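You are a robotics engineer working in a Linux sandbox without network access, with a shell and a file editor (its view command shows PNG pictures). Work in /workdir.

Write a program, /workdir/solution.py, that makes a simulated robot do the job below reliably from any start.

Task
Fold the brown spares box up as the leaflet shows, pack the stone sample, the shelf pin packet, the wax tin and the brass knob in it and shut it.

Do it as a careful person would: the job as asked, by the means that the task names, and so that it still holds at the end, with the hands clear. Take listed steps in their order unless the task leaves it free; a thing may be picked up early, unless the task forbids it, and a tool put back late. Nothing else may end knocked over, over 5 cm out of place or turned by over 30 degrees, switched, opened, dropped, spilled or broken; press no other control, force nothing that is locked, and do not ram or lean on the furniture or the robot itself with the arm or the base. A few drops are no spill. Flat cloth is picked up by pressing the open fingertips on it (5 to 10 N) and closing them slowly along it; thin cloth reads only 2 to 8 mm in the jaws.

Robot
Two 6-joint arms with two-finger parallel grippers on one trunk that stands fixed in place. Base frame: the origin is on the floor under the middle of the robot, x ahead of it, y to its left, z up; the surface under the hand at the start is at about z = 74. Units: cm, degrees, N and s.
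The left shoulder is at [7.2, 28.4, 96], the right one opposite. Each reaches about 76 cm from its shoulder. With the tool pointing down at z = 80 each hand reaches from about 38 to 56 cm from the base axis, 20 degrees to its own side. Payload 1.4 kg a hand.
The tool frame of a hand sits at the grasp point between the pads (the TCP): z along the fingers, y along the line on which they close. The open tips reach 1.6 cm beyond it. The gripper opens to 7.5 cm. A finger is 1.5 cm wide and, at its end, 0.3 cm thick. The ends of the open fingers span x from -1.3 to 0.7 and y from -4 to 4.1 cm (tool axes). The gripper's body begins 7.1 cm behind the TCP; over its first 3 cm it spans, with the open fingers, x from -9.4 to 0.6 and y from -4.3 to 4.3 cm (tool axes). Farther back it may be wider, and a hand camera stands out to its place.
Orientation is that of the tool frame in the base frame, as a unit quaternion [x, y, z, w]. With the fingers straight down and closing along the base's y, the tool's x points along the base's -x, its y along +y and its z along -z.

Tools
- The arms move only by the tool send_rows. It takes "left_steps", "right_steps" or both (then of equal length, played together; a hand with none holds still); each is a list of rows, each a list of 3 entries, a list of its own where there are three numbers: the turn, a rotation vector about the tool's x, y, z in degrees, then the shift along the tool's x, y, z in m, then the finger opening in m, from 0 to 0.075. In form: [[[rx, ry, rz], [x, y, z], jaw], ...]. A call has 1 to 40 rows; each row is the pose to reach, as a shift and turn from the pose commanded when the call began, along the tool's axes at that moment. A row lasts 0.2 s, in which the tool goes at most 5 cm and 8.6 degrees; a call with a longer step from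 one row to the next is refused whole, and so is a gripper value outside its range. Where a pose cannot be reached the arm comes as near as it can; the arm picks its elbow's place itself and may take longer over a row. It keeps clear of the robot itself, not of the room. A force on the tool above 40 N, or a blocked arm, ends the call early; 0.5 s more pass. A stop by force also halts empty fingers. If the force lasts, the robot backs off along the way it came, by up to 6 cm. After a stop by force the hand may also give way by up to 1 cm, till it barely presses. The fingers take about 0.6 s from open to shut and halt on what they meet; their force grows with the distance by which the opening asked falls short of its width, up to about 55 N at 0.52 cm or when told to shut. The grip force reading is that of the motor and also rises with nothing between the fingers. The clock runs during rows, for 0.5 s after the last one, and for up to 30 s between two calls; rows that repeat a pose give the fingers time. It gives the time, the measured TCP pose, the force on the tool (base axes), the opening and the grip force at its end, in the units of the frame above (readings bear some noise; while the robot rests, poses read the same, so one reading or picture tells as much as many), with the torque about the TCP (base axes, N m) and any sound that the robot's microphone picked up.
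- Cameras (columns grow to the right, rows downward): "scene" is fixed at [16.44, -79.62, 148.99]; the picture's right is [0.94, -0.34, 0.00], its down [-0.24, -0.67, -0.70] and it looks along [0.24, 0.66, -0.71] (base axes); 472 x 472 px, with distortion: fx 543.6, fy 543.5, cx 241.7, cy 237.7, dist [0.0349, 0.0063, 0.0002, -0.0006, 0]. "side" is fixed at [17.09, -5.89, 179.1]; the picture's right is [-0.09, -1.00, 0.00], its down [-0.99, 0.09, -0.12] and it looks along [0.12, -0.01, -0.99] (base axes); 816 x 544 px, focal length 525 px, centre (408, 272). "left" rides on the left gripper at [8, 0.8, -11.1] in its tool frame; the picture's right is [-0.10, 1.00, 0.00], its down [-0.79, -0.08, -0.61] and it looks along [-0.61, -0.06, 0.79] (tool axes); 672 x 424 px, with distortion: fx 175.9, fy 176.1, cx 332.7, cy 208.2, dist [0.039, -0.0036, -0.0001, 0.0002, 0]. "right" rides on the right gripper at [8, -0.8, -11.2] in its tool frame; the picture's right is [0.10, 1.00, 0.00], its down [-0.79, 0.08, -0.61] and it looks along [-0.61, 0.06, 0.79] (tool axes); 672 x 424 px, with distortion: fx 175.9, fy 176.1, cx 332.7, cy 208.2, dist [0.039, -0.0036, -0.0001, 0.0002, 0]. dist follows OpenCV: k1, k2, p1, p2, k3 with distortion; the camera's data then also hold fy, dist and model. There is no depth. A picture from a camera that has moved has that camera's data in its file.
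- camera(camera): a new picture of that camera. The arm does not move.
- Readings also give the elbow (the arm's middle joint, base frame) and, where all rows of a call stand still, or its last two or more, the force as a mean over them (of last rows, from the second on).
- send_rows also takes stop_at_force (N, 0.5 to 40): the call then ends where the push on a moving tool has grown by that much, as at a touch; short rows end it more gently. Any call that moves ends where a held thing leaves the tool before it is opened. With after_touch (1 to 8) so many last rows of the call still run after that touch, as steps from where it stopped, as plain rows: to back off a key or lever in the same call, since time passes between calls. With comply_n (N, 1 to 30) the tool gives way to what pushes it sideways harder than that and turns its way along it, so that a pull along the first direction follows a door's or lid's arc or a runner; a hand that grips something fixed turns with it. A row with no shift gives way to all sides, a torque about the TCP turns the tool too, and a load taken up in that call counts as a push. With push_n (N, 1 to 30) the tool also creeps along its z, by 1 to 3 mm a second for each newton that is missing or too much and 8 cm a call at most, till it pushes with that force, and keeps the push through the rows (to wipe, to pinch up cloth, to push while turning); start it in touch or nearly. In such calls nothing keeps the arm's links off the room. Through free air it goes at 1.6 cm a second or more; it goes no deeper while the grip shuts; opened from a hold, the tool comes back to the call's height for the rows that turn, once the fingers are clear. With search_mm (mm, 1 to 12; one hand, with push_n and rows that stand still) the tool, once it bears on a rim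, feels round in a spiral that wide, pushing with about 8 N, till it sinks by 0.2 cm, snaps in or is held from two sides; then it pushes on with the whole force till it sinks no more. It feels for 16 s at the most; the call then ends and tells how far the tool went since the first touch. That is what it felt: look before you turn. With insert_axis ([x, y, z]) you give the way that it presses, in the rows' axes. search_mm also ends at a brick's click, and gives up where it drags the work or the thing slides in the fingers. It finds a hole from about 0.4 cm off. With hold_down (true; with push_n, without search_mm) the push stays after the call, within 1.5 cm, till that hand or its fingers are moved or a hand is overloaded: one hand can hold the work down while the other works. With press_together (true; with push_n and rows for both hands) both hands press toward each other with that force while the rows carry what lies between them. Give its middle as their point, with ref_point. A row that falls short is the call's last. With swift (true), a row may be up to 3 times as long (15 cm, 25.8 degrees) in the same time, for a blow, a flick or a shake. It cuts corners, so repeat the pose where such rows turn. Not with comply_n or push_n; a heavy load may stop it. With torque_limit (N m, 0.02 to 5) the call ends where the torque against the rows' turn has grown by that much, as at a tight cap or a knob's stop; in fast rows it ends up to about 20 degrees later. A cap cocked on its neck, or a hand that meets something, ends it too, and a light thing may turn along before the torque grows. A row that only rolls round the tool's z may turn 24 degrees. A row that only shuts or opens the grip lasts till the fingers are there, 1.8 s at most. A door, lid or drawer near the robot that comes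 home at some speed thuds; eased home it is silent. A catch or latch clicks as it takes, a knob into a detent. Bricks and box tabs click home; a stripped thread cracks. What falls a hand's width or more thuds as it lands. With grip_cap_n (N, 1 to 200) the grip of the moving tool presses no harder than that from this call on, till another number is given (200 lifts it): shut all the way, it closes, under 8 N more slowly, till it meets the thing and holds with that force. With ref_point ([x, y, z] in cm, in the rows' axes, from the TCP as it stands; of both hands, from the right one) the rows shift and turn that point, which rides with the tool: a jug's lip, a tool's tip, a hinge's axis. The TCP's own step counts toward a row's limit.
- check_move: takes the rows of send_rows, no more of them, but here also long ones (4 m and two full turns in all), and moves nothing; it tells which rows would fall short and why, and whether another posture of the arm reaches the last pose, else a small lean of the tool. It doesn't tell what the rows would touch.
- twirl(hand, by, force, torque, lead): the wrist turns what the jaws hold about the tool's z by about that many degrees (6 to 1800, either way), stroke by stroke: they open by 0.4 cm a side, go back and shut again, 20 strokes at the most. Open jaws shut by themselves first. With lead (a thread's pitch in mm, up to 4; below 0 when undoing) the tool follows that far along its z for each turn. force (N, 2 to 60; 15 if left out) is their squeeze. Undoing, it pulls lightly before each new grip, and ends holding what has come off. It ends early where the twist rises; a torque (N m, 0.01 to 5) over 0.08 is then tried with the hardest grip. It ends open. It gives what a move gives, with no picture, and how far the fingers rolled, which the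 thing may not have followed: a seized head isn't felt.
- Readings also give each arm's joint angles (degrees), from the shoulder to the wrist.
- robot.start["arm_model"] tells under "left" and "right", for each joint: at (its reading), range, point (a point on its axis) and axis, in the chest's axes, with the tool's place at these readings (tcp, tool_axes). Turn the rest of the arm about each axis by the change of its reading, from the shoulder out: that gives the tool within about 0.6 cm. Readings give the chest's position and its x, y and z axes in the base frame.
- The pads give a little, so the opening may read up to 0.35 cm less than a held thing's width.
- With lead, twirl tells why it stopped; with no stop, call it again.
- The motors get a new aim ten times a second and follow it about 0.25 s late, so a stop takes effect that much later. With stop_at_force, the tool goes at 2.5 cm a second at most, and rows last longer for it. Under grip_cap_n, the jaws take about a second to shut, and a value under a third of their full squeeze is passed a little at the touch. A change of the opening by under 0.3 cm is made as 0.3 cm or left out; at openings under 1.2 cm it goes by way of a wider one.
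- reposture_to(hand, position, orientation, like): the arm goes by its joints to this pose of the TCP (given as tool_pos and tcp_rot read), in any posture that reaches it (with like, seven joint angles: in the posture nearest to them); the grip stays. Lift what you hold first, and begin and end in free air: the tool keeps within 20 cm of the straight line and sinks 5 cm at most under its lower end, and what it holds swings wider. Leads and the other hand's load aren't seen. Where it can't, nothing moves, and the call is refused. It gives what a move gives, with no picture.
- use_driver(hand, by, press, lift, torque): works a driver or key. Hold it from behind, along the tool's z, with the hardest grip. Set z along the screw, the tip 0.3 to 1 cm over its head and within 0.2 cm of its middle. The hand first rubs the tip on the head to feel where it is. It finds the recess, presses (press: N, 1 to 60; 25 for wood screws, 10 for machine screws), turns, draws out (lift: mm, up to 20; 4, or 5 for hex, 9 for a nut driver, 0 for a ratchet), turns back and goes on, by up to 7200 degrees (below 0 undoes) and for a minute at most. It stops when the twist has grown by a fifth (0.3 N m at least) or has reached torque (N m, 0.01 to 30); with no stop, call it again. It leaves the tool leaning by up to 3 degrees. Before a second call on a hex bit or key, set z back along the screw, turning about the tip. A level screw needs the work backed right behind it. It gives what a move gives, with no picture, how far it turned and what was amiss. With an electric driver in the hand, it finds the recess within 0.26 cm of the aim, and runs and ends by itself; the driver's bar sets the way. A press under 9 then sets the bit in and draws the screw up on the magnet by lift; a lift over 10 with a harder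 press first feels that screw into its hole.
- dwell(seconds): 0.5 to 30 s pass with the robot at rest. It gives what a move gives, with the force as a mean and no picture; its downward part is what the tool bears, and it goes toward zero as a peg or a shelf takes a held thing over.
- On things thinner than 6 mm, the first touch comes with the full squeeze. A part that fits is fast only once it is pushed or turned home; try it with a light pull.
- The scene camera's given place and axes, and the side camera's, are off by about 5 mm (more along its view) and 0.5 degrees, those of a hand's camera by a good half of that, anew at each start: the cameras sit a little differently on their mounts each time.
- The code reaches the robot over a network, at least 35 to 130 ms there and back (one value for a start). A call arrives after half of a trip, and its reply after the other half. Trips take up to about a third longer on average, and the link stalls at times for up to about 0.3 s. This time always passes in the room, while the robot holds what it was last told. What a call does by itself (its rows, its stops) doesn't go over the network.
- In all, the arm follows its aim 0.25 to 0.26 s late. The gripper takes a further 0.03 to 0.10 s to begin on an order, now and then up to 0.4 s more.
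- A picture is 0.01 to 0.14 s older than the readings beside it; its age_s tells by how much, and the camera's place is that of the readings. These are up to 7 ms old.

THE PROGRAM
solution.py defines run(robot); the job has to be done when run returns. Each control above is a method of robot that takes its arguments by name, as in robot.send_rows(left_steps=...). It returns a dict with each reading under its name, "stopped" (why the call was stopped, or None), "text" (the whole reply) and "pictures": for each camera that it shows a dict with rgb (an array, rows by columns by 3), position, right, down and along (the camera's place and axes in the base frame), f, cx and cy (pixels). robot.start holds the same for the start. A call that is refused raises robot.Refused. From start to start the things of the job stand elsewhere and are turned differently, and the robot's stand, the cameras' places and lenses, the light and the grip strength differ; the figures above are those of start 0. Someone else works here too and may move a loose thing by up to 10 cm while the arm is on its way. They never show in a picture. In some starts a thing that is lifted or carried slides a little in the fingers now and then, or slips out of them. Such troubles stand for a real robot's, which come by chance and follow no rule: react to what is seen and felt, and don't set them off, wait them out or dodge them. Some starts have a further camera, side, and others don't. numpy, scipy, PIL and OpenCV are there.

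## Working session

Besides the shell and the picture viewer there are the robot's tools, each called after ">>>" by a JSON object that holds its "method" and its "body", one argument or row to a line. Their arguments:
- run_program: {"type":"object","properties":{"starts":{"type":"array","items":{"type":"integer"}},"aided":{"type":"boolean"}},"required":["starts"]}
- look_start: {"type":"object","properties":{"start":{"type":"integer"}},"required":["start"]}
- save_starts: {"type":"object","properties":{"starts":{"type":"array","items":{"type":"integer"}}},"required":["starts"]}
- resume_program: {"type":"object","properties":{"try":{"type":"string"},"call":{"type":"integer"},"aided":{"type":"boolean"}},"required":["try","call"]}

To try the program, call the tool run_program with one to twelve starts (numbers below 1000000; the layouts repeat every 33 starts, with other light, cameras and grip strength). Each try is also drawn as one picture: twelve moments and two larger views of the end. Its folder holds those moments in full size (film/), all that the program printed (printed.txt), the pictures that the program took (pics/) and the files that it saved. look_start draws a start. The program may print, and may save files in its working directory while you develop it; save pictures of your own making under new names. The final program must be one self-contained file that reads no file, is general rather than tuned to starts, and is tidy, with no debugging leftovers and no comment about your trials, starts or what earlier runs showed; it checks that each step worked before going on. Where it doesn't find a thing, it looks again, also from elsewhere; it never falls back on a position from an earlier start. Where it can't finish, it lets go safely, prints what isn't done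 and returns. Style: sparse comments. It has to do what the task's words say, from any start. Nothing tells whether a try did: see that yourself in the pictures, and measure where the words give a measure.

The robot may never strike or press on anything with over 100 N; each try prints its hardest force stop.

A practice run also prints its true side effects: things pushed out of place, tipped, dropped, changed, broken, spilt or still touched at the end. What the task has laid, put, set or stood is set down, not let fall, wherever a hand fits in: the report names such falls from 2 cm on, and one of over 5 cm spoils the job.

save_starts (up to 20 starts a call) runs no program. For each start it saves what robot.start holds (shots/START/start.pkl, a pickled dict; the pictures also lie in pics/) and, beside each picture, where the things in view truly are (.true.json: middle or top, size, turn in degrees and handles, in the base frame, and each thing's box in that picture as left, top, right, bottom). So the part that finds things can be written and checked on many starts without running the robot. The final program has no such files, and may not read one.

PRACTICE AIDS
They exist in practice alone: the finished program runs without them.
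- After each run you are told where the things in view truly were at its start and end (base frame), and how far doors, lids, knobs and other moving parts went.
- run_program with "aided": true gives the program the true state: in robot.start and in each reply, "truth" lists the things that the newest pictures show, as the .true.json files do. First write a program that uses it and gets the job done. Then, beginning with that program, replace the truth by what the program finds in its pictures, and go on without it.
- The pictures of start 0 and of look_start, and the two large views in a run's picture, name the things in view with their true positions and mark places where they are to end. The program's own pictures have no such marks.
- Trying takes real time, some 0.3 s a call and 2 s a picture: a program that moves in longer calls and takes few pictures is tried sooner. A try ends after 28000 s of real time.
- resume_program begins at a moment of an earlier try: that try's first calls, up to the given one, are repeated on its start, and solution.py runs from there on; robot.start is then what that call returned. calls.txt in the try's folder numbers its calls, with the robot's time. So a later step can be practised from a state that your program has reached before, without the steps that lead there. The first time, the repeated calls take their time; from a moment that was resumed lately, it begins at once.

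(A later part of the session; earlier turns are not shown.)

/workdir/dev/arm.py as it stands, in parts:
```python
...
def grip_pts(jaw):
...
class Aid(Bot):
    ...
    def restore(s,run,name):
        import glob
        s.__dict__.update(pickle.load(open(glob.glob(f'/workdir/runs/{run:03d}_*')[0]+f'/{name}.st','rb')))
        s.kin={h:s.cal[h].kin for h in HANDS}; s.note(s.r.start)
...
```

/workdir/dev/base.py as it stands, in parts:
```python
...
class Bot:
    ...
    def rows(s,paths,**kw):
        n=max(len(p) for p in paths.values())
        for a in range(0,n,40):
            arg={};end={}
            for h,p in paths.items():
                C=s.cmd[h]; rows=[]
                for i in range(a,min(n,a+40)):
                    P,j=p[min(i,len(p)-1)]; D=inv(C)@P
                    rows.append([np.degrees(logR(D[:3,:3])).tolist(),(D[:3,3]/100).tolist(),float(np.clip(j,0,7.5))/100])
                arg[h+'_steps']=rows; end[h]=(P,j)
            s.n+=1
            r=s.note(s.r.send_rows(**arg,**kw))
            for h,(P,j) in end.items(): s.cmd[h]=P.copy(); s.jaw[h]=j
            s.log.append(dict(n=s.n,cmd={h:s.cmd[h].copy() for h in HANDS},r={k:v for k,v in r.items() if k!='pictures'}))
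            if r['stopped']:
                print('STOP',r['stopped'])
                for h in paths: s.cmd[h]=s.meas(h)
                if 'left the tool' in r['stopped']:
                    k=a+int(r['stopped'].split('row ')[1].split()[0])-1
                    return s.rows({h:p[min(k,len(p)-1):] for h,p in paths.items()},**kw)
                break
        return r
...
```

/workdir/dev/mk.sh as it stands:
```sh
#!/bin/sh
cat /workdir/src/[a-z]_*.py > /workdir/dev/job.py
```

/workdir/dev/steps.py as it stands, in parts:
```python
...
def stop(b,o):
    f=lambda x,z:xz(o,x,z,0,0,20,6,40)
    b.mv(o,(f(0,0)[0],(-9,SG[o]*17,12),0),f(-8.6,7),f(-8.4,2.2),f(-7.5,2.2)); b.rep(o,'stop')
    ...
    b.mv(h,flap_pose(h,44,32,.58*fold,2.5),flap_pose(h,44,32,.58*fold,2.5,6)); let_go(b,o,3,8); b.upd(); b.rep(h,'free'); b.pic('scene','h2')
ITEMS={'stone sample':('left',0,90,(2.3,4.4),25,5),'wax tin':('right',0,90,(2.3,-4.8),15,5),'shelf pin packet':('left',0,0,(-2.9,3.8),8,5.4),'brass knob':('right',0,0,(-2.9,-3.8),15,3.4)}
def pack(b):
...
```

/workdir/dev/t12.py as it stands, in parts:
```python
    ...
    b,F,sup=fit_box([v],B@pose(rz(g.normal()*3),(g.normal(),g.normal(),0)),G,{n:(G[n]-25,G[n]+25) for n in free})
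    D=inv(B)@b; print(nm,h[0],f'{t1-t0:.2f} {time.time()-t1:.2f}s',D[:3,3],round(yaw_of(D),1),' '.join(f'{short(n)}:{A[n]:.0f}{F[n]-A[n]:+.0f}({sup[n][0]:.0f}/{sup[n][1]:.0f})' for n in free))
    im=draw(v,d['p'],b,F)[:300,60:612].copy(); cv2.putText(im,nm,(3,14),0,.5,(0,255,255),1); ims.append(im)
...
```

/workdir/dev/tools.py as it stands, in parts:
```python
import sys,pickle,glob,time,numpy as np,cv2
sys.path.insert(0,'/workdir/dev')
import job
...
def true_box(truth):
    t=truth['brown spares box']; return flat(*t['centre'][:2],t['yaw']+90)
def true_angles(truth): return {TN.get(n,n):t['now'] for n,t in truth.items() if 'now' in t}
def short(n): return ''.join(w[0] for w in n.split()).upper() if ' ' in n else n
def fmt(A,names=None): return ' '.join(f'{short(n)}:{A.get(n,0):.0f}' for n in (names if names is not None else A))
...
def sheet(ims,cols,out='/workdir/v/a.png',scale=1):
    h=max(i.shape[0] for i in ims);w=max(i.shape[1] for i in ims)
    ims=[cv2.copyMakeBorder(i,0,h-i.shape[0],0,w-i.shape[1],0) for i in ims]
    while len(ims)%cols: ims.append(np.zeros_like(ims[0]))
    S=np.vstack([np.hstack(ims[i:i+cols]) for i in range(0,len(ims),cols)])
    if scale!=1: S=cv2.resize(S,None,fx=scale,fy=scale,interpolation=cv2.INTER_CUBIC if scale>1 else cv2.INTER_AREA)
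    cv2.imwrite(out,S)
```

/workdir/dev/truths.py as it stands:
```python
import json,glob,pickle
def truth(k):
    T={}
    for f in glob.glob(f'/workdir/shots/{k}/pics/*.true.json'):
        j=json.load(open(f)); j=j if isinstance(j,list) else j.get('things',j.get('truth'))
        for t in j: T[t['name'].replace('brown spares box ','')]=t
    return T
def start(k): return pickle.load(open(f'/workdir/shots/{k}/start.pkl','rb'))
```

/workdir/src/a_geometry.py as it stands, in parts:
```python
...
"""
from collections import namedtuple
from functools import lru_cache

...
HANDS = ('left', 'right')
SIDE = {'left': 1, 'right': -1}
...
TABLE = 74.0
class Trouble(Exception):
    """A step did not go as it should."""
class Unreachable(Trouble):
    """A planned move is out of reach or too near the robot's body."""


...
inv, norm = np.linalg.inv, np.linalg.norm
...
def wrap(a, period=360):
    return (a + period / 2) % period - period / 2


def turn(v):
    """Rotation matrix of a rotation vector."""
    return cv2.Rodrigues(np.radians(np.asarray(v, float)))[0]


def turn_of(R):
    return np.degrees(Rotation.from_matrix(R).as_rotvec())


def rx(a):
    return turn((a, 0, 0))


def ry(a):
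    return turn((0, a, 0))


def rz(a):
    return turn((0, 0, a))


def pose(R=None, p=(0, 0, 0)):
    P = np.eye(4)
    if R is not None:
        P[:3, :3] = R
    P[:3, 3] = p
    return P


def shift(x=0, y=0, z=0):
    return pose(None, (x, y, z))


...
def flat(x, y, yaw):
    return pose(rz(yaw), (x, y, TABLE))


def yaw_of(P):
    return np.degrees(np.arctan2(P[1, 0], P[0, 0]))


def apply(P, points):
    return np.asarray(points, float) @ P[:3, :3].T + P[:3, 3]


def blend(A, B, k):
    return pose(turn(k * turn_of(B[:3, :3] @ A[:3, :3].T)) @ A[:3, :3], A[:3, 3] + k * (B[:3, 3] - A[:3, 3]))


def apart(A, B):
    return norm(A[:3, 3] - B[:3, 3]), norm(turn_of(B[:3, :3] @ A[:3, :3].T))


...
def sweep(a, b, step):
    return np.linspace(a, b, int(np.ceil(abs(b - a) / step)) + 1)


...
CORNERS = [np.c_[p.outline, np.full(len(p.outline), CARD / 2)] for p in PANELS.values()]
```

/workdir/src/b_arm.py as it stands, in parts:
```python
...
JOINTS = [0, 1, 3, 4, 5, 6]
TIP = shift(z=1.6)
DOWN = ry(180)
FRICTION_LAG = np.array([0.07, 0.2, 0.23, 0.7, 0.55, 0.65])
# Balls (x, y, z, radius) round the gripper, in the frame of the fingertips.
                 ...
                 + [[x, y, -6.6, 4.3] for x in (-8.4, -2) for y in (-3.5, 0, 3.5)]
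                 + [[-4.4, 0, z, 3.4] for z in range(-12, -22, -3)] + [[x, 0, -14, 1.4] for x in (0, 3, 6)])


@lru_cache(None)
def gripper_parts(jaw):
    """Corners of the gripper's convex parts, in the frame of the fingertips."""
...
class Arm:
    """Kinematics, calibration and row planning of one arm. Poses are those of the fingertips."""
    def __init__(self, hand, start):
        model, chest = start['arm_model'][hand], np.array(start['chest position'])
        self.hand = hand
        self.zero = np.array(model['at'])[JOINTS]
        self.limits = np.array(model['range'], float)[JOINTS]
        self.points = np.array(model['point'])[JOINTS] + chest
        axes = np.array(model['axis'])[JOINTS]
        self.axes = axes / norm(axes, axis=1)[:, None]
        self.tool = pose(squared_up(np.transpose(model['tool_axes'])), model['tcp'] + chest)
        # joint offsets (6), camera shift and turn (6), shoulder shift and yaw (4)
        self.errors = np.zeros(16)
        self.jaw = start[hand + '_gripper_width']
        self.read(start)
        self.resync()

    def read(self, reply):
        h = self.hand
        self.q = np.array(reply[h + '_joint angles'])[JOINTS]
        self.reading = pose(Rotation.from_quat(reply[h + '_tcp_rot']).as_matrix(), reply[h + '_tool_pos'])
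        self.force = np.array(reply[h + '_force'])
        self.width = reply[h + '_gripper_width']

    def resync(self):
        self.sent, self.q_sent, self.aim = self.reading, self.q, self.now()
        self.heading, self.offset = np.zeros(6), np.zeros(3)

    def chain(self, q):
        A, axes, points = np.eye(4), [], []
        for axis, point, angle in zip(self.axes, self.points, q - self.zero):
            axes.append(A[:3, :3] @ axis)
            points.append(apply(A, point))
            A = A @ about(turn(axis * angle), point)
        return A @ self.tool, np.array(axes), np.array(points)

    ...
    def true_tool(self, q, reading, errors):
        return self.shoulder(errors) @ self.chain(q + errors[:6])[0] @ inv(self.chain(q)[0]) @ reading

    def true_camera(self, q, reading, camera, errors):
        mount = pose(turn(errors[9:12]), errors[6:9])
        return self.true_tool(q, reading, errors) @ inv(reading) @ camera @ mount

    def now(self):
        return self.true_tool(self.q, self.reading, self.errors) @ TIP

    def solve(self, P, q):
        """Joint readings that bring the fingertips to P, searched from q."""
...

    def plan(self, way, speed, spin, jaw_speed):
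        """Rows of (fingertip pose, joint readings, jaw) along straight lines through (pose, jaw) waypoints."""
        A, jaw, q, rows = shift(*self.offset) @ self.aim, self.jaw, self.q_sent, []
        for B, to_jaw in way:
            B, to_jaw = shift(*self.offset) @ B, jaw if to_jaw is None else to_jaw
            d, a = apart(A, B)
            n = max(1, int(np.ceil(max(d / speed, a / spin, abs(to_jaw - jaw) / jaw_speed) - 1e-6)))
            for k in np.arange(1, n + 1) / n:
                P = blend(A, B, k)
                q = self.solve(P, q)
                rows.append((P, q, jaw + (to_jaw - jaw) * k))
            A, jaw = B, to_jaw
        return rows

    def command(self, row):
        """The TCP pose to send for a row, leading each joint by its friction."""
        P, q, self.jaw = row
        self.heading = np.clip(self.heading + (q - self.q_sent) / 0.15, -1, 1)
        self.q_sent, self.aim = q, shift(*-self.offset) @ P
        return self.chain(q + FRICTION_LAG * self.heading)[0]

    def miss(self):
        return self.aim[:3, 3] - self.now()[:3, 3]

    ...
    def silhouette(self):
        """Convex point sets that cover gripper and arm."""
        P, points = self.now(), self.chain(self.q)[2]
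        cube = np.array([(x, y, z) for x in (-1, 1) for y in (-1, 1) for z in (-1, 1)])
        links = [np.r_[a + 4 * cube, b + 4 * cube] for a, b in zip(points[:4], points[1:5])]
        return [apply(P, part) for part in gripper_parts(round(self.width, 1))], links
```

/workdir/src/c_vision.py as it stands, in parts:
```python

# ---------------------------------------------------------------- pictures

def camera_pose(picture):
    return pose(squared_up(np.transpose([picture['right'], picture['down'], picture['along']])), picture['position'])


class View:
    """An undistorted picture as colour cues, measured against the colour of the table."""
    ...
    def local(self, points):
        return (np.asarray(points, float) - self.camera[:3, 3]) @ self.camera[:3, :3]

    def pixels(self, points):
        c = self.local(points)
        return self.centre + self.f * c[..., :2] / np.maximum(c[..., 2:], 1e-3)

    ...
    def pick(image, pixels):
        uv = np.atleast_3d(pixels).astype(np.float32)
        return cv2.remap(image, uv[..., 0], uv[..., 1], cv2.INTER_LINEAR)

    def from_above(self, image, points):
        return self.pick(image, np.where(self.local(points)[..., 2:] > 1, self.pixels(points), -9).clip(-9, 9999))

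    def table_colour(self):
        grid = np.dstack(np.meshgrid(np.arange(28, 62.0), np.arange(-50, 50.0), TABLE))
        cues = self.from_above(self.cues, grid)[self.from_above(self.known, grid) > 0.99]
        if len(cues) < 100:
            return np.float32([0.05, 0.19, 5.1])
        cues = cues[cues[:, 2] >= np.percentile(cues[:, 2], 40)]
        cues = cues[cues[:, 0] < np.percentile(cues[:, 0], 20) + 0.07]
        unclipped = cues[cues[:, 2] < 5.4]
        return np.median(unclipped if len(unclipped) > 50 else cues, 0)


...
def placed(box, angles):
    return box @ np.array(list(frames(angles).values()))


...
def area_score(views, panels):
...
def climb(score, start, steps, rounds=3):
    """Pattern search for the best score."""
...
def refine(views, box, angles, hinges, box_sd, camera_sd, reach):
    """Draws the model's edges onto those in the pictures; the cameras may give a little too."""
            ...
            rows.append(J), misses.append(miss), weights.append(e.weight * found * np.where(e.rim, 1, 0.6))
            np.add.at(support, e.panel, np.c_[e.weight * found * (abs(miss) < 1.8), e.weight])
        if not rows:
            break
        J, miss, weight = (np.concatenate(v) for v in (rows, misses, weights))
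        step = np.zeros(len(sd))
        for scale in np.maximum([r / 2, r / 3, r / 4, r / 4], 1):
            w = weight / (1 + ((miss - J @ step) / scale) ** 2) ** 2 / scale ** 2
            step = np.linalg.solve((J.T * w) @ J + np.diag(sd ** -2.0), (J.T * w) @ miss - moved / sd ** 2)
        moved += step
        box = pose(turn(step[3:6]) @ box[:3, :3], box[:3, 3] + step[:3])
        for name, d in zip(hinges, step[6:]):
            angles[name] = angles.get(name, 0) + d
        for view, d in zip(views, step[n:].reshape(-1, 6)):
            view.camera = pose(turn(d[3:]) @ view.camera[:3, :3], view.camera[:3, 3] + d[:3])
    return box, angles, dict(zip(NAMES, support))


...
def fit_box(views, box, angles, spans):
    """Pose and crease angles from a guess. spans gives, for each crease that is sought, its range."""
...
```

```bash
cd /workdir && cat > dev/t13.py <<'E'
from tools import *
from truths import *
ims=[]
for k in (0,1,4,5,8,13):
    s=start(k); ims.append(s['pictures']['scene']['rgb'][:,:,::-1].copy()); cv2.putText(ims[-1],str(k),(3,20),0,.7,(0,255,255),2)
sheet(ims,3)
for k in range(33):
    T=truth(k); b=T['brown spares box']; B=true_box(T)
    print(k,b['centre'][:2],round(wrap(b['yaw']+90)),' '.join(f"{n.split()[-1]}:{T[n]['centre'][0]:.0f},{T[n]['centre'][1]:.0f}" if n in T else '-' for n in ('stone sample','shelf pin packet','wax tin','brass knob')), 'side' in start(k)['pictures'], [n for n in T if 'now' not in T[n] and n not in ('stone sample','shelf pin packet','wax tin','brass knob','inside','brown spares box')])
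E
cd dev && python t13.py
```

```text
0 [30.5, -16.8] -163 sample:26,16 packet:37,17 tin:26,-44 knob:48,-37 True []
1 [45.0, -5.5] -30 sample:38,18 packet:60,21 tin:30,-21 knob:57,-24 True []
2 [33.7, -2.0] 23 sample:25,32 packet:34,23 tin:46,-25 knob:26,-20 True []
3 [38.6, 6.3] -14 sample:30,42 packet:41,34 tin:29,-25 knob:41,-20 True []
4 [33.0, 7.3] 23 sample:30,27 packet:45,38 tin:36,-35 knob:48,-24 True []
5 [37.8, 10.6] 0 sample:65,30 packet:38,34 tin:64,-10 knob:40,-22 True []
6 [38.3, -0.8] 23 sample:48,39 packet:36,33 tin:30,-34 knob:46,-22 True []
7 [40.8, -5.8] 6 sample:32,16 packet:50,26 tin:63,-25 knob:48,-26 True []
8 [33.3, 3.6] -25 sample:47,36 packet:58,19 tin:49,-14 knob:31,-23 True []
9 [35.0, 4.2] 6 sample:36,33 packet:57,35 tin:51,-18 knob:48,-29 True []
10 [33.6, 3.0] -11 sample:27,35 packet:50,18 tin:35,-23 knob:24,-22 True []
11 [42.8, -4.7] 9 sample:51,18 packet:64,26 tin:48,-38 knob:52,-29 True []
12 [40.7, 5.8] 13 sample:33,40 packet:57,31 tin:41,-30 knob:43,-23 True []
13 [48.9, 12.2] -147 sample:36,39 packet:32,30 tin:29,-17 knob:40,-18 True []
14 [35.2, 11.1] 27 sample:25,40 packet:54,44 tin:58,-11 knob:38,-18 True []
15 [43.2, -3.8] -1 sample:36,24 packet:47,19 tin:27,-24 knob:40,-28 True []
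16 [39.3, 1.8] -24 sample:51,40 packet:51,20 tin:32,-22 knob:46,-30 True []
17 [45.7, -11.5] -2 sample:33,17 packet:54,23 tin:38,-41 knob:33,-32 True []
18 [35.2, 3.1] 23 sample:22,34 packet:28,25 tin:54,-25 knob:23,-30 True []
19 [37.6, -1.3] -15 sample:30,30 packet:43,22 tin:43,-36 knob:28,-23 True []
20 [39.8, 2.2] 3 sample:52,29 packet:28,32 tin:52,-23 knob:45,-23 True []
21 [43.7, -1.7] -6 sample:38,34 packet:51,30 tin:44,-29 knob:61,-30 True []
22 [39.9, 1.9] -12 sample:51,38 packet:55,23 tin:58,-26 knob:40,-16 True []
23 [39.1, 3.3] 3 sample:30,27 packet:43,31 tin:52,-19 knob:42,-22 True []
24 [30.8, 6.3] 17 sample:45,35 packet:25,41 tin:31,-23 knob:31,-12 True []
25 [37.0, -5.9] 12 sample:60,16 packet:35,21 tin:34,-32 knob:51,-24 True []
26 [41.5, -5.5] 11 sample:40,17 packet:56,30 tin:64,-22 knob:38,-35 True []
27 [44.7, 9.8] 9 sample:55,30 packet:69,32 tin:55,-16 knob:40,-15 True []
28 [44.4, -4.4] 3 sample:46,29 packet:36,19 tin:44,-34 knob:48,-25 True []
29 [37.9, -1.8] -13 sample:42,23 packet:44,35 tin:31,-21 knob:27,-30 True []
30 [35.2, 0.9] 24 sample:52,29 packet:28,23 tin:34,-35 knob:32,-28 True []
31 [43.1, -7.4] -24 sample:31,16 packet:46,24 tin:44,-39 knob:38,-29 True []
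32 [43.8, 9.0] 29 sample:35,44 packet:47,33 tin:58,-10 knob:41,-30 True []
```

View /workdir/v/a.png

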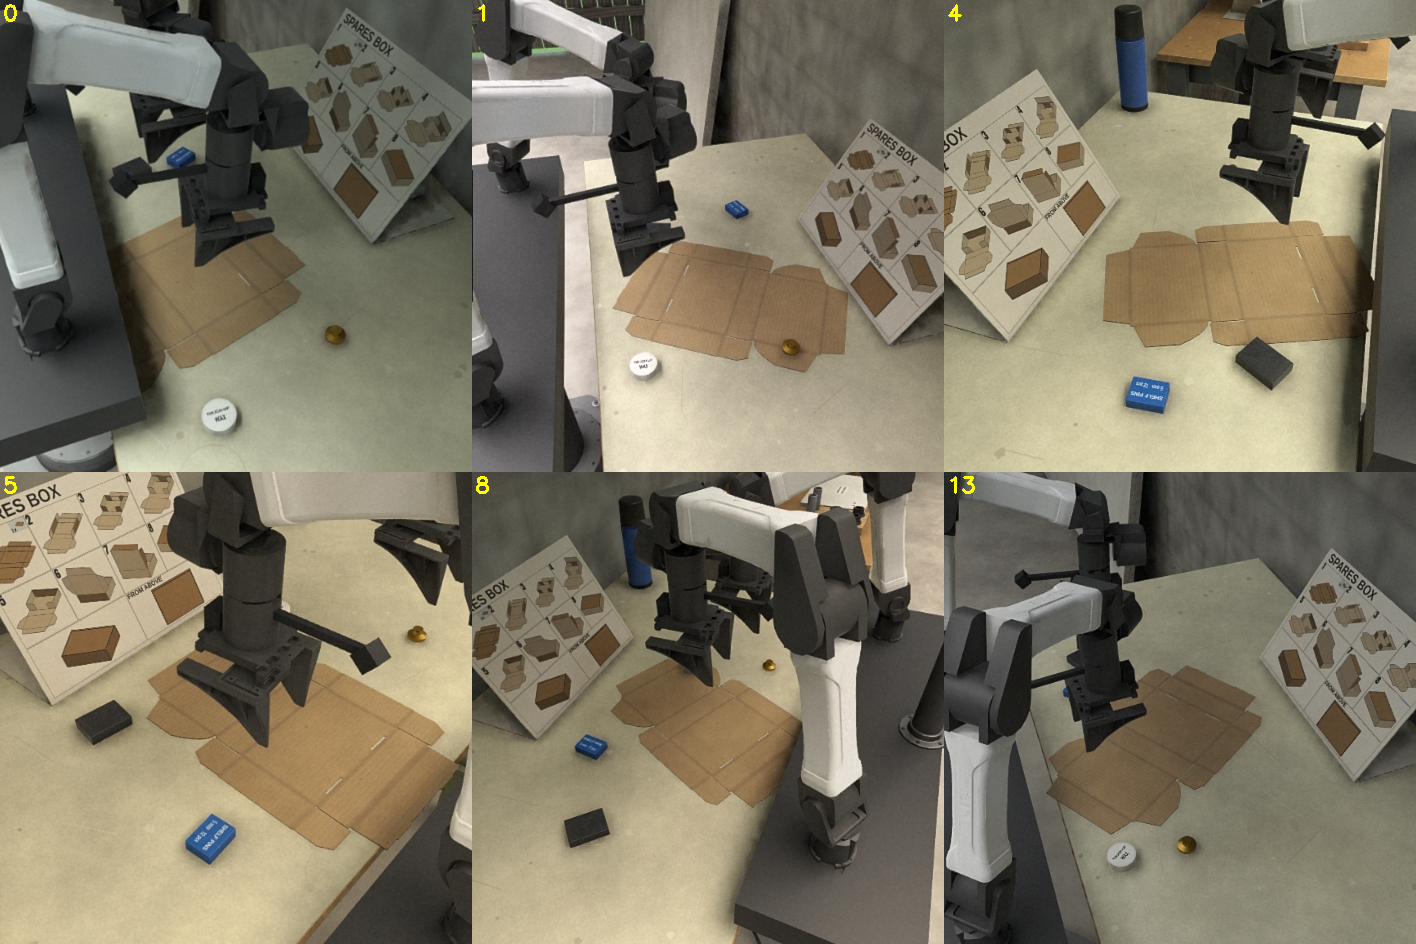

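```bash
cd /workdir && grep -h -i -m3 "heard\|left the tool\|out of reach" runs/*/printed.txt | cut -c1-220 | sort | uniq -c | sort -rn | head -8; python - <<'E'
import re
p='/workdir/src/b_arm.py'; s=open(p).read()
a=s.index('    def plan(self'); b=s.index('    def miss(self)')
s=s[:a]+'''    def command(self, aim, q, jaw):
        """The TCP pose to send for a row, leading each joint by its friction."""
        self.heading = np.clip(self.heading + (q - self.q_sent) / 0.15, -1, 1)
        self.aim, self.q_sent, self.jaw = aim, q, jaw
        self.sent = self.chain(q + FRICTION_LAG * self.heading)[0]
        return self.sent

'''+s[b:]
s=s.replace('''        self.jaw = start[hand + '_gripper_width']
        self.read(start)
''','''        self.jaw, self.offset = min(start[hand + '_gripper_width'], OPEN), np.zeros(3)
        self.read(start)
''').replace('''        self.sent, self.q_sent, self.aim = self.reading, self.q, self.now()
        self.heading, self.offset = np.zeros(6), np.zeros(3)
''','''        self.sent, self.q_sent, self.aim, self.heading = self.reading, self.q, self.now(), np.zeros(6)
''').replace('''TIP = shift(z=1.6)
''','''TIP = shift(z=1.6)
OPEN = 7.5
''').replace('''@lru_cache(None)
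def gripper_parts''','''BEAM = [(x, y, z) for x in (-15, 15.4) for y in (-45, 45) for z in (79.6, 85.5)]


def lean(hand, roll=0, pitch=0, yaw=0):
    """Fingers down; the wrist leans to its own side (roll) or to the robot (pitch), the body swings in (yaw)."""
    g = SIDE[hand]
    return rx(-g * roll) @ ry(-pitch) @ rz(-g * yaw) @ DOWN


@lru_cache(None)
def gripper_parts''').replace('''(0, 3, 6)])


BEAM''','''(0, 3, 6)])
BEAM''')
open(p,'w').write(s)

p='/workdir/src/c_vision.py'; s=open(p).read()
s=s.replace('''        return self.pick(image, np.where(self.local(points)[..., 2:] > 1, self.pixels(points), -9).clip(-9, 9999))
''','''        pixels = (self.pixels(points) + 0.5) * len(image) / len(self.known) - 0.5
        return self.pick(image, np.where(self.local(points)[..., 2:] > 1, pixels, -9).clip(-9, 9999))
''')
s=s.replace('''        grid = np.dstack(np.meshgrid(np.arange(28, 62.0), np.arange(-50, 50.0), TABLE))
''','''        grid = table_grid((28, 62), (-50, 50), 1)
''').replace('''def camera_pose(picture):''','''def table_grid(xs, ys, step, height=0):
    return np.dstack(np.meshgrid(np.arange(*xs, step, float), np.arange(*ys, step, float), TABLE + height))


def camera_pose(picture):''')
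s=s.replace('''            step = np.linalg.solve((J.T * w) @ J + np.diag(sd ** -2.0), (J.T * w) @ miss - moved / sd ** 2)
''','''            spread = inv((J.T * w) @ J + np.diag(sd ** -2.0))
            step = spread @ ((J.T * w) @ miss - moved / sd ** 2)
''').replace('''        for view, d in zip(views, step[n:].reshape(-1, 6)):
            view.camera = pose(turn(d[3:]) @ view.camera[:3, :3], view.camera[:3, 3] + d[:3])
''','''        for view, i in zip(views, range(n, len(sd), 6)):
            view.camera, view.spread = nudged(view.camera, step[i:i + 6]), spread[i:i + 6, i:i + 6]
''').replace('''        box = pose(turn(step[3:6]) @ box[:3, :3], box[:3, 3] + step[:3])
''','''        box = nudged(box, step[:6])
''')
s+='''

def blank_guesses(views):
    """The likeliest pose of the flat blank, and the likeliest one that is turned end for end."""
    grid = table_grid((0, 90), (-60, 60), 1)
    votes = sum(view.from_above(view.vote, grid) for view in views).clip(-2, 2)
    found = []
    for yaw in range(0, 360, 3):
        stencil = np.zeros((65, 65), np.float32)
        for corners in CORNERS:
            cv2.fillConvexPoly(stencil, np.int32(((corners @ rz(yaw).T)[:, :2] + 32) * 16), 1, cv2.LINE_8, 4)
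        score = cv2.filter2D(votes, -1, stencil, borderType=cv2.BORDER_CONSTANT)
        found.append((score.max(), yaw, grid.reshape(-1, 3)[score.argmax(), :2]))
    best = max(found, key=lambda f: f[0])
    other = max((f for f in found if abs(wrap(f[1] - best[1])) > 160), key=lambda f: f[0])
    return [flat(*xy, yaw) for _, yaw, xy in (best, other)]


def align(view, box, rough):
    """Moves the view's camera till the flat blank fits. Gives the edge points that fit, and those that should."""
    start, panels = view.camera, placed(box, {})

    def score(x):
        view.camera = nudged(start, x)
        return area_score([view], panels)
    if rough:
        view.camera = nudged(start, climb(score, np.zeros(6), (1, 1, 0.3, 2, 2, 2))[0])
    support = refine([view], box, {}, [], [1e-3] * 6, (1.5, 4), (10, 8, 6, 4, 3, 3))[2]
    return sum(support.values())
'''
open(p,'w').write(s)

p='/workdir/src/a_geometry.py'; s=open(p).read()
s=s.replace('''def apart(A, B):''','''def nudged(P, d):
    return pose(turn(d[3:]) @ P[:3, :3], P[:3, 3] + d[:3])


def difference(A, B):
    return np.r_[B[:3, 3] - A[:3, 3], turn_of(B[:3, :3] @ A[:3, :3].T)]


def apart(A, B):''').replace('''    return norm(A[:3, 3] - B[:3, 3]), norm(turn_of(B[:3, :3] @ A[:3, :3].T))
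''','''    return norm(difference(A, B).reshape(2, 3), axis=1)
''').replace('from collections import namedtuple\n','import re\nfrom collections import namedtuple\n')
open(p,'w').write(s)
E
cat > src/d_cell.py <<'E'


# ---------------------------------------------------------------- moving and looking

WORLD = np.eye(4)
Shot = namedtuple('Shot', 'camera view nominal q reading')
Sighting = namedtuple('Sighting', 'shot placing camera weight')
ARM_SPREAD = [1, 1, 1, 4, 4, 4] + [0.25] * 3 + [0.3] * 3 + [0.4, 0.4, 1, 0.5]


def at(R, p, jaw=None):
    return pose(R, p), jaw


class Cell:
    """The two arms and the cameras, with what is known of the box."""

    def __init__(self, robot):
        self.robot = robot
        self.arms = {hand: Arm(hand, robot.start) for hand in HANDS}
        self.scene_errors, self.whites = np.zeros(6), {}
        self.sightings, self.placings = [], []
        self.box, self.angles, self.clicks = WORLD, {}, 0

    def note(self, reply):
        for arm in self.arms.values():
            arm.read(reply)
        self.clicks += sum(line.count('click') for line in reply['text'].splitlines() if line.startswith('heard'))
        return reply

    def wait(self, seconds):
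        self.note(self.robot.dwell(seconds=seconds))

    def jump(self, hand, P):
        """Goes through free air to a pose in the base frame, which also sets the commanded pose anew."""
        arm = self.arms[hand]
        q = arm.solve(P, arm.q)
        tool = arm.chain(q)[0]
        self.note(self.robot.reposture_to(hand=hand, position=tool[:3, 3].tolist(),
                                          orientation=Rotation.from_matrix(tool[:3, :3]).as_quat().tolist()))
        arm.sent, arm.q_sent, arm.aim, arm.heading, arm.offset = tool, q, P, np.zeros(6), np.zeros(3)

    def plan(self, ways, speed, spin, jaw_speed):
        """Rows that take the hands, in step, along straight lines through their (pose, jaw) waypoints."""
        rows = [{hand: (self.arms[hand].aim, self.arms[hand].q_sent, self.arms[hand].jaw) for hand in ways}]
        for i in range(max(map(len, ways.values()))):
            legs, n = {}, 1
            for hand, way in ways.items():
                (A, _, jaw), (B, to_jaw) = rows[-1][hand], way[min(i, len(way) - 1)]
                to_jaw = jaw if to_jaw is None else to_jaw
                legs[hand] = A, B, jaw, to_jaw
                n = max(n, *apart(A, B) / (speed, spin), abs(to_jaw - jaw) / jaw_speed)
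            for k in sweep(0, 1, 1.001 / n)[1:]:
                row = {}
                for hand, (A, B, jaw, to_jaw) in legs.items():
                    arm, P = self.arms[hand], blend(A, B, k)
                    row[hand] = P, arm.solve(shift(*arm.offset) @ P, rows[-1][hand][1]), jaw + (to_jaw - jaw) * k
                rows.append(row)
        return rows[1:]

    def move_both(self, ways, frame=None, speed=3, spin=6, jaw_speed=2, hold=0, **options):
        """Moves the hands through waypoints, which are in the box frame unless another is given."""
        frame = self.box if frame is None else frame
        rows = self.plan({hand: [(frame @ P, jaw) for P, jaw in way] for hand, way in ways.items()},
                         speed, spin, jaw_speed)
        rows += rows[-1:] * hold
        while rows:
            steps = {hand + '_steps': self.steps(hand, rows[:40]) for hand in ways}
            reply = self.note(self.robot.send_rows(**steps, **options))
            stopped = reply['stopped'] or ('out of reach' if 'out of reach' in reply['text'] else None)
            if not stopped:
                rows = rows[40:]
                continue
            for hand in ways:
                self.arms[hand].resync()
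            reached = re.search(r'row (\d+)', stopped)
            if 'left the tool' not in stopped or not reached:
                raise Trouble(f'a move was stopped: {stopped}')
            rest = rows[max(int(reached[1]) - 1, 0):] or rows[-1:]
            rows = self.plan({hand: [row[hand][::2] for row in rest] for hand in ways}, speed, spin, OPEN)

    def move(self, hand, *way, **how):
        self.move_both({hand: way}, **how)

    def steps(self, hand, rows):
        arm = self.arms[hand]
        origin = inv(arm.sent)
        poses = [origin @ arm.command(*row[hand]) for row in rows]
        return [[turn_of(D[:3, :3]).tolist(), (D[:3, 3] / 100).tolist(), float(np.clip(row[hand][2], 0, OPEN)) / 100]
                for D, row in zip(poses, rows)]

    def aim(self, hand):
        return inv(self.box) @ self.arms[hand].aim

    def tip(self, hand):
        return (inv(self.box) @ self.arms[hand].now())[:3, 3]

    def camera_of(self, shot, errors=None):
        if shot.camera == 'scene':
            return nudged(shot.nominal, self.scene_errors if errors is None else errors)
        arm = self.arms[shot.camera]
        return arm.true_camera(shot.q, shot.reading, shot.nominal, arm.errors if errors is None else errors)

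    def shoot(self, camera):
        picture = self.note(self.robot.camera(camera=camera))['pictures'][camera]
        hidden = [BEAM]
        for hand, arm in self.arms.items():
            gripper, links = arm.silhouette()
            hidden += gripper if hand == camera else gripper + links
        arm = self.arms.get(camera)
        shot = Shot(camera, None, camera_pose(picture), arm and arm.q, arm and arm.reading)
        view = View(picture, self.camera_of(shot), hidden, self.whites.get(camera))
        self.whites[camera] = view.white
        return shot._replace(view=view)

    def views(self, cameras=('scene', *HANDS)):
        return [self.shoot(camera).view for camera in cameras]

    def calibrate(self, shots):
        """Takes shots of the flat blank where it now lies, and fits the errors of arms and cameras to all so far."""
        earlier = self.sightings
        self.placings.append([*self.box[:2, 3], yaw_of(self.box)])
        for rough in (True, False):
            self.sightings = list(earlier)
            for shot in shots:
                shot.view.camera = self.camera_of(shot)
                good, due = align(shot.view, self.box, rough)
                if good > max(25, 0.55 * due):
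                    spread = 2 * shot.view.spread + np.diag(np.repeat([0.08, 0.2], 3) ** 2)
                    self.sightings.append(Sighting(shot._replace(view=None), len(self.placings) - 1,
                                                   inv(self.box) @ shot.view.camera, inv(np.linalg.cholesky(spread))))
            self.fit_errors()
        for shot in shots:
            shot.view.camera = self.camera_of(shot)
        seen = [s.shot.camera for s in self.sightings[len(earlier):]]
        if min(seen.count(hand) for hand in HANDS) < 2:
            raise Trouble('the flat box is not seen well enough')

    def fit_errors(self):
        def split(x):
            return dict(zip((*HANDS, 'scene'), np.split(x[:38], (16, 32)))), x[38:].reshape(-1, 3)

        def misses(x):
            errors, placings = split(x)
            seen = [s.weight @ difference(flat(*placings[s.placing]) @ s.camera,
                                          self.camera_of(s.shot, errors[s.shot.camera])) for s in self.sightings]
            seen = [miss / (1 + miss @ miss / 30) ** 0.25 for miss in seen]
            return np.concatenate([*seen, x[:38] / (ARM_SPREAD * 2 + [0.6] * 6), (x[38:] - start[38:]) / 10])

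        start = np.concatenate([arm.errors for arm in self.arms.values()] + [self.scene_errors, *self.placings])
        errors, placings = split(least_squares(misses, start, ftol=1e-3, max_nfev=15).x)
        for hand, arm in self.arms.items():
            arm.errors = errors[hand]
            arm.aim = arm.true_tool(arm.q_sent, arm.chain(arm.q_sent)[0], arm.errors) @ TIP
        self.scene_errors, self.placings = errors['scene'], list(placings)
        self.box = flat(*placings[-1])
E
cat > src/f_blank.py <<'E'


# ---------------------------------------------------------------- laying the blank out

def tour(cell, poses, frame=None):
    """Shots by both hands from mirrored poses (lean angles, place)."""
    shots = []
    for angles, (x, y, z) in poses:
        cell.move_both({hand: [at(lean(hand, *angles), (x, g * y, z), OPEN)] for hand, g in SIDE.items()},
                       frame, hold=1)
        shots += [cell.shoot(hand) for hand in HANDS]
    return shots


SURVEY = [((0, 0, 0), (33, 17, 98)), ((10, 22, 25), (42, 16, 98)), ((-10, 5, -15), (36, 30, 96)),
          ((15, 0, 75), (33, 20, 94))]


def survey(cell):
    for hand in sorted(HANDS, key=lambda h: SIDE[h] * cell.arms[h].reading[1, 3]):
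        cell.jump(hand, pose(DOWN, (30, SIDE[hand] * 20, 97)))
    shots = [cell.shoot('scene')] + tour(cell, SURVEY, WORLD) + [cell.shoot('scene')]

    def fit(box):
        total = 0
        for shot in shots:
            shot.view.camera = cell.camera_of(shot)
            good, due = align(shot.view, box, True)
            total += 2 * good - due
        return total
    cell.box = max(blank_guesses([shot.view for shot in shots]), key=fit)
    cell.calibrate(shots)
    cell.shots = shots


def far_extent(yaw, angles):
    """How far the box reaches from the middle of its floor away from the robot."""
    return max(apply(P, corners)[:, 0].max() for P, corners in zip(placed(pose(rz(yaw)), angles), CORNERS))


def ready(cell):
    for hand, g in SIDE.items():
        cell.arms[hand].offset[:] = 0
    cell.move_both({hand: [at(lean(hand, 10, 0, 90), (34, g * 21, TABLE + 13), OPEN)] for hand, g in SIDE.items()},
                   WORLD, hold=1)


def locate(cell, spans=None):
    cell.box, cell.angles, support = fit_box(cell.views(), cell.box, cell.angles, spans or {})
    cell.box = flat(*cell.box[:2, 3], yaw_of(cell.box))
    return support


def drag(cell, goal):
    """One stroke toward a pose with two fingertips pressed on the flat blank."""
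    box, middle = cell.box, shift(6)
    swing = wrap(yaw_of(goal) - yaw_of(box))
    share = min(1, 56 / max(abs(swing), 1))
    pivot = np.array([np.clip(apply(inv(box), (35, 0, TABLE))[0], -5, 17), 0, 0])
    spots = {hand: pivot + rz(-yaw_of(box) - share * swing / 2) @ (0, g * 9, 0) for hand, g in SIDE.items()}
    path = []
    for k in np.linspace(0, share, 9):
        P = blend(box @ middle, goal @ middle, k if share == 1 else k / share) if share == 1 else None
        centre = ((box @ middle) + (goal @ middle - box @ middle) * k / share)[:2, 3]
        P = flat(*centre, yaw_of(box) + k * swing) @ inv(middle)
        path.append(shift(min(0, max(cell.limit, box[0, 3] + far_extent(yaw_of(box), {}) - k * 9)
                              - P[0, 3] - far_extent(yaw_of(P), {}))) @ P)

    def over(P, z):
        return {hand: at(lean(hand, 15), apply(P, spots[hand]) + (0, 0, z[hand]), 0) for hand in HANDS}

    def go(stops, **how):
        cell.move_both({hand: [stop[hand] for stop in stops] for hand in HANDS}, WORLD, **how)
    level = lambda z: dict.fromkeys(HANDS, z)
    go([over(box, level(7)), over(box, level(1.5))])
    go([over(box, level(-0.5))], speed=0.7, hold=1)
    touch = {hand: cell.tip(hand)[2] - 0.45 for hand in HANDS}
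    go([over(P, touch) for P in path], speed=1.2, hold=1)
    go([over(path[-1], level(5))])
    cell.box = path[-1]


def lay_out(cell):
    cell.limit = max(62, cell.box[0, 3] + far_extent(yaw_of(cell.box), {}) + 1)
    goal = flat(min(39, cell.limit - 29.85), 0, 0)
    for _ in range(6):
        distance, angle = apart(cell.box, goal)
        if distance < 1.2 and angle < 3:
            break
        drag(cell, goal)
        ready(cell)
        locate(cell)


CLOSE_UPS = [((10, 0, 0), (-4, 12, 16)), ((45, -10, 0), (-2, 12, 8)), ((20, 10, 45), (0, 11, 10)),
             ((15, 0, 90), (-4, 13, 8)), ((5, 10, 10), (4, 8, 9)), ((30, 0, -20), (-2, 9, 10))]


def close_look(cell):
    shots = tour(cell, CLOSE_UPS)
    ready(cell)
    cell.calibrate(shots + [cell.shoot('scene')])
E
cat > src/z_run.py <<'E'


STEPS = [('survey', survey), ('lay', lay_out), ('close', close_look)]
E
cat > dev/harness.py <<'E'
# dev harness: logs against the truth, saves shots and states, resumes
import sys,pickle,glob,time,traceback,inspect,numpy as np,os
sys.path.insert(0,'/workdir/dev')
import job
from tools import *
from scipy.spatial import cKDTree
LOG=None
def log(*a):
    print(*a,file=LOG,flush=True)
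class Proxy:
    def __init__(s,r): s.r=r; s.n=0; s.truth={}; s.t=0; s.start=r.start; s.Refused=r.Refused; s.take(r.start,False); s.pic=None
    def take(s,r,say=True):
        for t in r.get('truth') or []: s.truth[t['name'].replace('brown spares box ','')]=t
        s.t=r.get('t',s.t)
        if say:
            for l in r.get('text','').split('\n'):
                if l and not l.startswith(('left','right','chest','t:','taken','stopped: N','picture')): log('   >>',l[:170])
        if r.get('pictures'): s.pic=r['pictures']
        return r
    def __getattr__(s,k):
        f=getattr(s.r,k)
        def g(*a,**kw): s.n+=1; return s.take(f(*a,**kw))
        return g
def where():
    for f in inspect.stack(0)[2:]:
        if f.filename.endswith(('job.py','exp.py')) and f.function not in ('move','move_both','go','views','shoot','<listcomp>','<dictcomp>','<lambda>','locate','tour'): return f'{f.function}:{f.lineno}'
    return '?'
def true_str(c,every=False):
    T=c.robot.truth
    if 'brown spares box' not in T: return ''
    t=T['brown spares box']; A=true_angles(T); old=getattr(c.robot,'shown',{})
    ch=[n for n in A if (abs(A[n])>2 if every else abs(A[n]-old.get(n,0))>=2)]
    c.robot.shown={**old,**{n:A[n] for n in ch}}
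    return f"| {t['centre'][0]},{t['centre'][1]},{wrap(t['yaw']+90):.0f}"+(f" t{t['tilt']}" if t['tilt'] else '')+' '+fmt(A,ch)
def v1(v): return ','.join(f'{x:.1f}' for x in v)
def pts(P,jaw):
    import arm as old
    return apply(P,old.grip_pts(round(jaw*2)/2)[0])
def patch():
    C=job.Cell; mb=C.move_both; sh=C.shoot; pl=C.plan; wt=C.wait
    def plan(c,ways,*a):
        rows=pl(c,ways,*a); gap=99; low=99
        for r in rows[::2]+rows[-1:]:
            P={h:(r[h][0],r[h][2]) if h in r else (c.arms[h].aim,c.arms[h].jaw) for h in HANDS}
            W={h:pts(*P[h]) for h in HANDS}; gap=min(gap,cKDTree(W['left']).query(W['right'])[0].min()); low=min(low,*[W[h][:,2].min()-74 for h in r])
        if gap<2.5: log('   NEAR',where(),round(gap,1))
        if low<-1: log('   TABLE',where(),round(low,1))
        return rows
    def move_both(c,ways,*a,**k):
        try: mb(c,ways,*a,**k)
        finally:
            R=c.box[:3,:3].T
            log(f'{c.robot.n} {where()}',*[f"{h[0].upper()} {v1(c.tip(h))} e{v1(-R@c.arms[h].miss())} w{c.arms[h].width:.1f} F{(R@c.arms[h].force).round().astype(int)}" for h in ways],true_str(c))
    def wait(c,s): wt(c,s); log(f'{c.robot.n} wait {s}',true_str(c))
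    def shoot(c,cam):
        s=sh(c,cam); R=c.robot; s.view.n=R.n
        pickle.dump(dict(p=R.pic[cam],cam=cam,shot=s._replace(view=None),camera=s.view.camera,white=s.view.white,arms=c.arms,box=c.box,angles=c.angles,truth=dict(R.truth),where=where()),open(f'p{R.n:03d}.pkl','wb'))
        return s
    C.plan=plan; C.move_both=move_both; C.shoot=shoot; C.wait=wait
    lo=job.locate
    def locate(c,*a,**k):
        r=lo(c,*a,**k); compare(c,where(),list(a[0]) if a and a[0] else [],r); return r
    job.locate=locate
def compare(c,tag,names=(),sup=None):
    T=c.robot.truth; s=f'{c.robot.n} SEEN {tag} {v1(c.box[:2,3])},{yaw_of(c.box):.1f}'
    A={}
    if 'brown spares box' in T:
        D=inv(true_box(T))@c.box; A=true_angles(T); s+=f' err {v1(D[:2,3])},{yaw_of(D):.1f}'
    if isinstance(sup,dict): g=sum(sup.values()); s+=f' sup {g[0]:.0f}/{g[1]:.0f}'
    log(s,*[f"{short(n)}:{c.angles[n]:.0f}[{A.get(n,np.nan):.0f}]"+(f"({sup[n][0]:.0f}/{sup[n][1]:.0f})" if isinstance(sup,dict) else '') for n in names])
def save(c,name):
    pickle.dump(dict({k:v for k,v in c.__dict__.items() if k not in('robot','shots')},_n=c.robot.n,_truth=c.robot.truth),open(name+'.st','wb'))
    log(f'STATE {name} call {c.robot.n} t {c.robot.t:.0f}',true_str(c,True))
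def load(R,run,name):
    if isinstance(run,int): run=f'{run:03d}'
    k=os.path.basename(os.getcwd()).split('_')[1]
    fs=glob.glob(f'/workdir/runs/{run}_{k}/{name}.st') or glob.glob(f'/workdir/runs/{run}*/{name}.st')
    d=pickle.load(open(fs[0],'rb')); c=job.Cell.__new__(job.Cell); R.n=d.pop('_n'); R.truth={**d.pop('_truth'),**R.truth}; c.__dict__.update(d); c.robot=R
    return c
def run(robot,first=None,last=None,resume=None,exp=None):
    global LOG
    LOG=open('log.txt','w'); patch(); R=Proxy(robot); t0=time.time()
    c=load(R,*resume) if resume else job.Cell(R)
    names=[s[0] for s in job.STEPS]
    i0=names.index(first) if first else (names.index(resume[1])+1 if resume and resume[1] in names else 0); i1=names.index(last)+1 if last else len(names)
    try:
        for s in job.STEPS[i0:i1] if last or not exp else []:
            (job.carry_out(c,s) if hasattr(job,'carry_out') else s[1](c)); compare(c,s[0]); save(c,s[0])
        if exp: exp(c); save(c,'exp')
    except Exception as e:
        log(traceback.format_exc()[-900:]); print('FAILED',repr(e)[:150]); save(c,'fail')
        try: c.views()
        except Exception: pass
    log(f'END t {R.t:.0f} real {time.time()-t0:.0f} calls {R.n}')
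E
cat > solution.py <<'E'
import sys
sys.path.insert(0,'/workdir/dev')
import harness
def run(robot): harness.run(robot)
E
cat > dev/fake.py <<'E'
# ideal robot for dry runs: checks reach, steps and the hands' gap
import harness,sys
from harness import *
from truths import start
class Fake:
    Refused=RuntimeError
    def __init__(s): s.start=start(23); s.n=0; s.t=0; s.truth={}
def dry_cell(box,angles={},quiet=True):
    c=job.Cell(Fake()); c.box=box; c.angles=dict(angles); c.limit=62
    def sync():
        for a in c.arms.values(): a.q=a.q_sent; a.reading=a.chain(a.q)[0]; a.width=a.jaw
    def send_rows(**k):
        for h in HANDS:
            rows=k.get(h+'_steps')
            if not rows: continue
            P=[np.eye(4)]+[pose(turn(r[0]),np.array(r[1])*100) for r in rows]
            m=np.max([apart(a,b) for a,b in zip(P,P[1:])],0)
            if m[0]>5 or m[1]>8.6: log('   STEP',where(),m)
            n=len(rows)
        c.robot.t+=.2*n+.6; c.robot.n+=1
        return dict(stopped=None,text='')
    c.robot.send_rows=send_rows; c.robot.reposture_to=lambda **k:dict(text='')
    def dwell(seconds): c.robot.t+=seconds; return dict(text='')
    c.robot.dwell=dwell
    c.note=lambda r:(sync(),r)[1]; c.shoot=lambda cam:job.Shot(cam,None,None,None,None); c.calibrate=lambda s:None
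    for h in HANDS: c.jump(h,pose(DOWN,(30,SIDE[h]*20,97)))
    sync(); return c
class Out:
    def __init__(s): s.l=[]; s.b=''
    def write(s,t):
        s.b+=t
        if t.endswith('\n'): s.l.append(s.b.strip()); s.b=''
    def flush(s): pass
harness.LOG=Out(); harness.patch()
def warnings():
    w=[l for l in harness.LOG.l if l.startswith(('NEAR','TABLE','STEP'))]; harness.LOG.l=[]; return w
E
cat > dev/t14.py <<'E'
from fake import *
from truths import truth
job.locate=lambda c,*a:None
c=dry_cell(flat(36,0,0)); t0=time.time(); job.tour(c,job.SURVEY,job.WORLD); print(warnings(),c.robot.t,time.time()-t0)
for cx in (32.5,39):
    c=dry_cell(flat(cx,0,0)); job.ready(c); job.close_look(c); print(cx,warnings(),c.robot.t)
for k in range(33):
    c=dry_cell(true_box(truth(k))); job.ready(c)
    try: job.lay_out(c); w=warnings(); print(k,round(c.robot.t),*w,end='; ')
    except Trouble as e: print(k,e,end='; ')
E
dev/mk.sh && cd dev && python t14.py
```

```text
      5 STOP stopped in row 3 (left hand): the held thing left the tool; the commanded pose is now the measured one
      1 pitch -6 [90.5, 91.0, 89.5] l [-5.9  6.7  0.8] e [ 0.8  0.2 -0. ] 0.6 [-5  1  4] [41.3, 3.1] -94 0 |  heard: click, click
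      1 BIGERR left [0.71 4.53 5.11] ["left hand out of reach, approached as far as the arm can: row 4 (row 4: the arm would meet the robot's body; short by 0.8 cm and 0.0 degrees)"]
      1 BIGERR left [-6.63  0.13 -2.21] ['left hand out of reach, approached as far as the arm can: row 6 (row 6: the arm would meet the other arm; short by 0.5 cm and 0.0 degrees)']
      1 BIGERR left [-1.12 -1.97 -7.41] ["left hand out of reach, approached as far as the arm can: row 1 (row 1: the arm can't take that pose from this posture; short by 0.0 cm and 3.0 degrees)"]
      1 BIGERR left [-0.56  5.14  5.4 ] ["left hand out of reach, approached as far as the arm can: row 11 (row 11: the arm would meet the robot's body; short by 2.8 cm and 0.0 degrees)"]
      1 ABORT ['left hand out of reach, approached as far as the arm can: row 6 (row 6: the arm would meet the other arm; short by 0.5 cm and 0.0 degrees)']
      1 ABORT ["right hand out of reach, approached as far as the arm can: row 11 (row 11: the arm would meet the robot's body; short by 1.1 cm and 7.0 degrees)"]
[] 9.6 0.13349175453186035
32.5 ['NEAR close_look:850 1.5'] 25.6
39 ['NEAR close_look:850 1.5'] 25.6
0 51 TABLE drag:828 -1.0 TABLE drag:828 -1.0 TABLE drag:828 -1.0; 1 19 TABLE drag:828 -1.0; 2 17 TABLE drag:828 -1.0; 3 17 TABLE drag:828 -1.0; 4 17 TABLE drag:828 -1.0; 5 19 TABLE drag:828 -1.0; 6 17 TABLE drag:828 -1.0; 7 17 TABLE drag:828 -1.0; 8 17 TABLE drag:828 -1.0; 9 17 TABLE drag:828 -1.0; 10 17 TABLE drag:828 -1.0; 11 17 TABLE drag:828 -1.0; 12 17 TABLE drag:828 -1.0; 13 47 TABLE drag:828 -1.0 TABLE drag:828 -1.0 TABLE drag:828 -1.0; 14 19 TABLE drag:828 -1.0; 15 17 TABLE drag:828 -1.0; 16 17 TABLE drag:828 -1.0; 17 19 TABLE drag:828 -1.0; 18 17 TABLE drag:828 -1.0; 19 17 TABLE drag:828 -1.0; 20 17 TABLE drag:828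 -1.0; 21 17 TABLE drag:828 -1.0; 22 17 TABLE drag:828 -1.0; 23 17 TABLE drag:828 -1.0; 24 17 TABLE drag:828 -1.0; 25 17 TABLE drag:828 -1.0; 26 17 TABLE drag:828 -1.0; 27 19 TABLE drag:828 -1.0; 28 17 TABLE drag:828 -1.0; 29 17 TABLE drag:828 -1.0; 30 17 TABLE drag:828 -1.0; 31 18 TABLE drag:828 -1.0; 32 19 TABLE drag:828 -1.0; 
```

```bash
cd /workdir && sed -i 's/((20, 10, 45), (0, 11, 10))/((20, 10, 45), (0, 12, 10))/; s/((5, 10, 10), (4, 8, 9))/((5, 10, 10), (4, 9, 9))/' src/f_blank.py && sed -i 's/if low<-1:/if low<-1.3:/' dev/harness.py && dev/mk.sh && cd dev && python t14.py | head -3
```

```text
[] 9.6 0.1333608627319336
32.5 [] 25.6
39 [] 25.6
```

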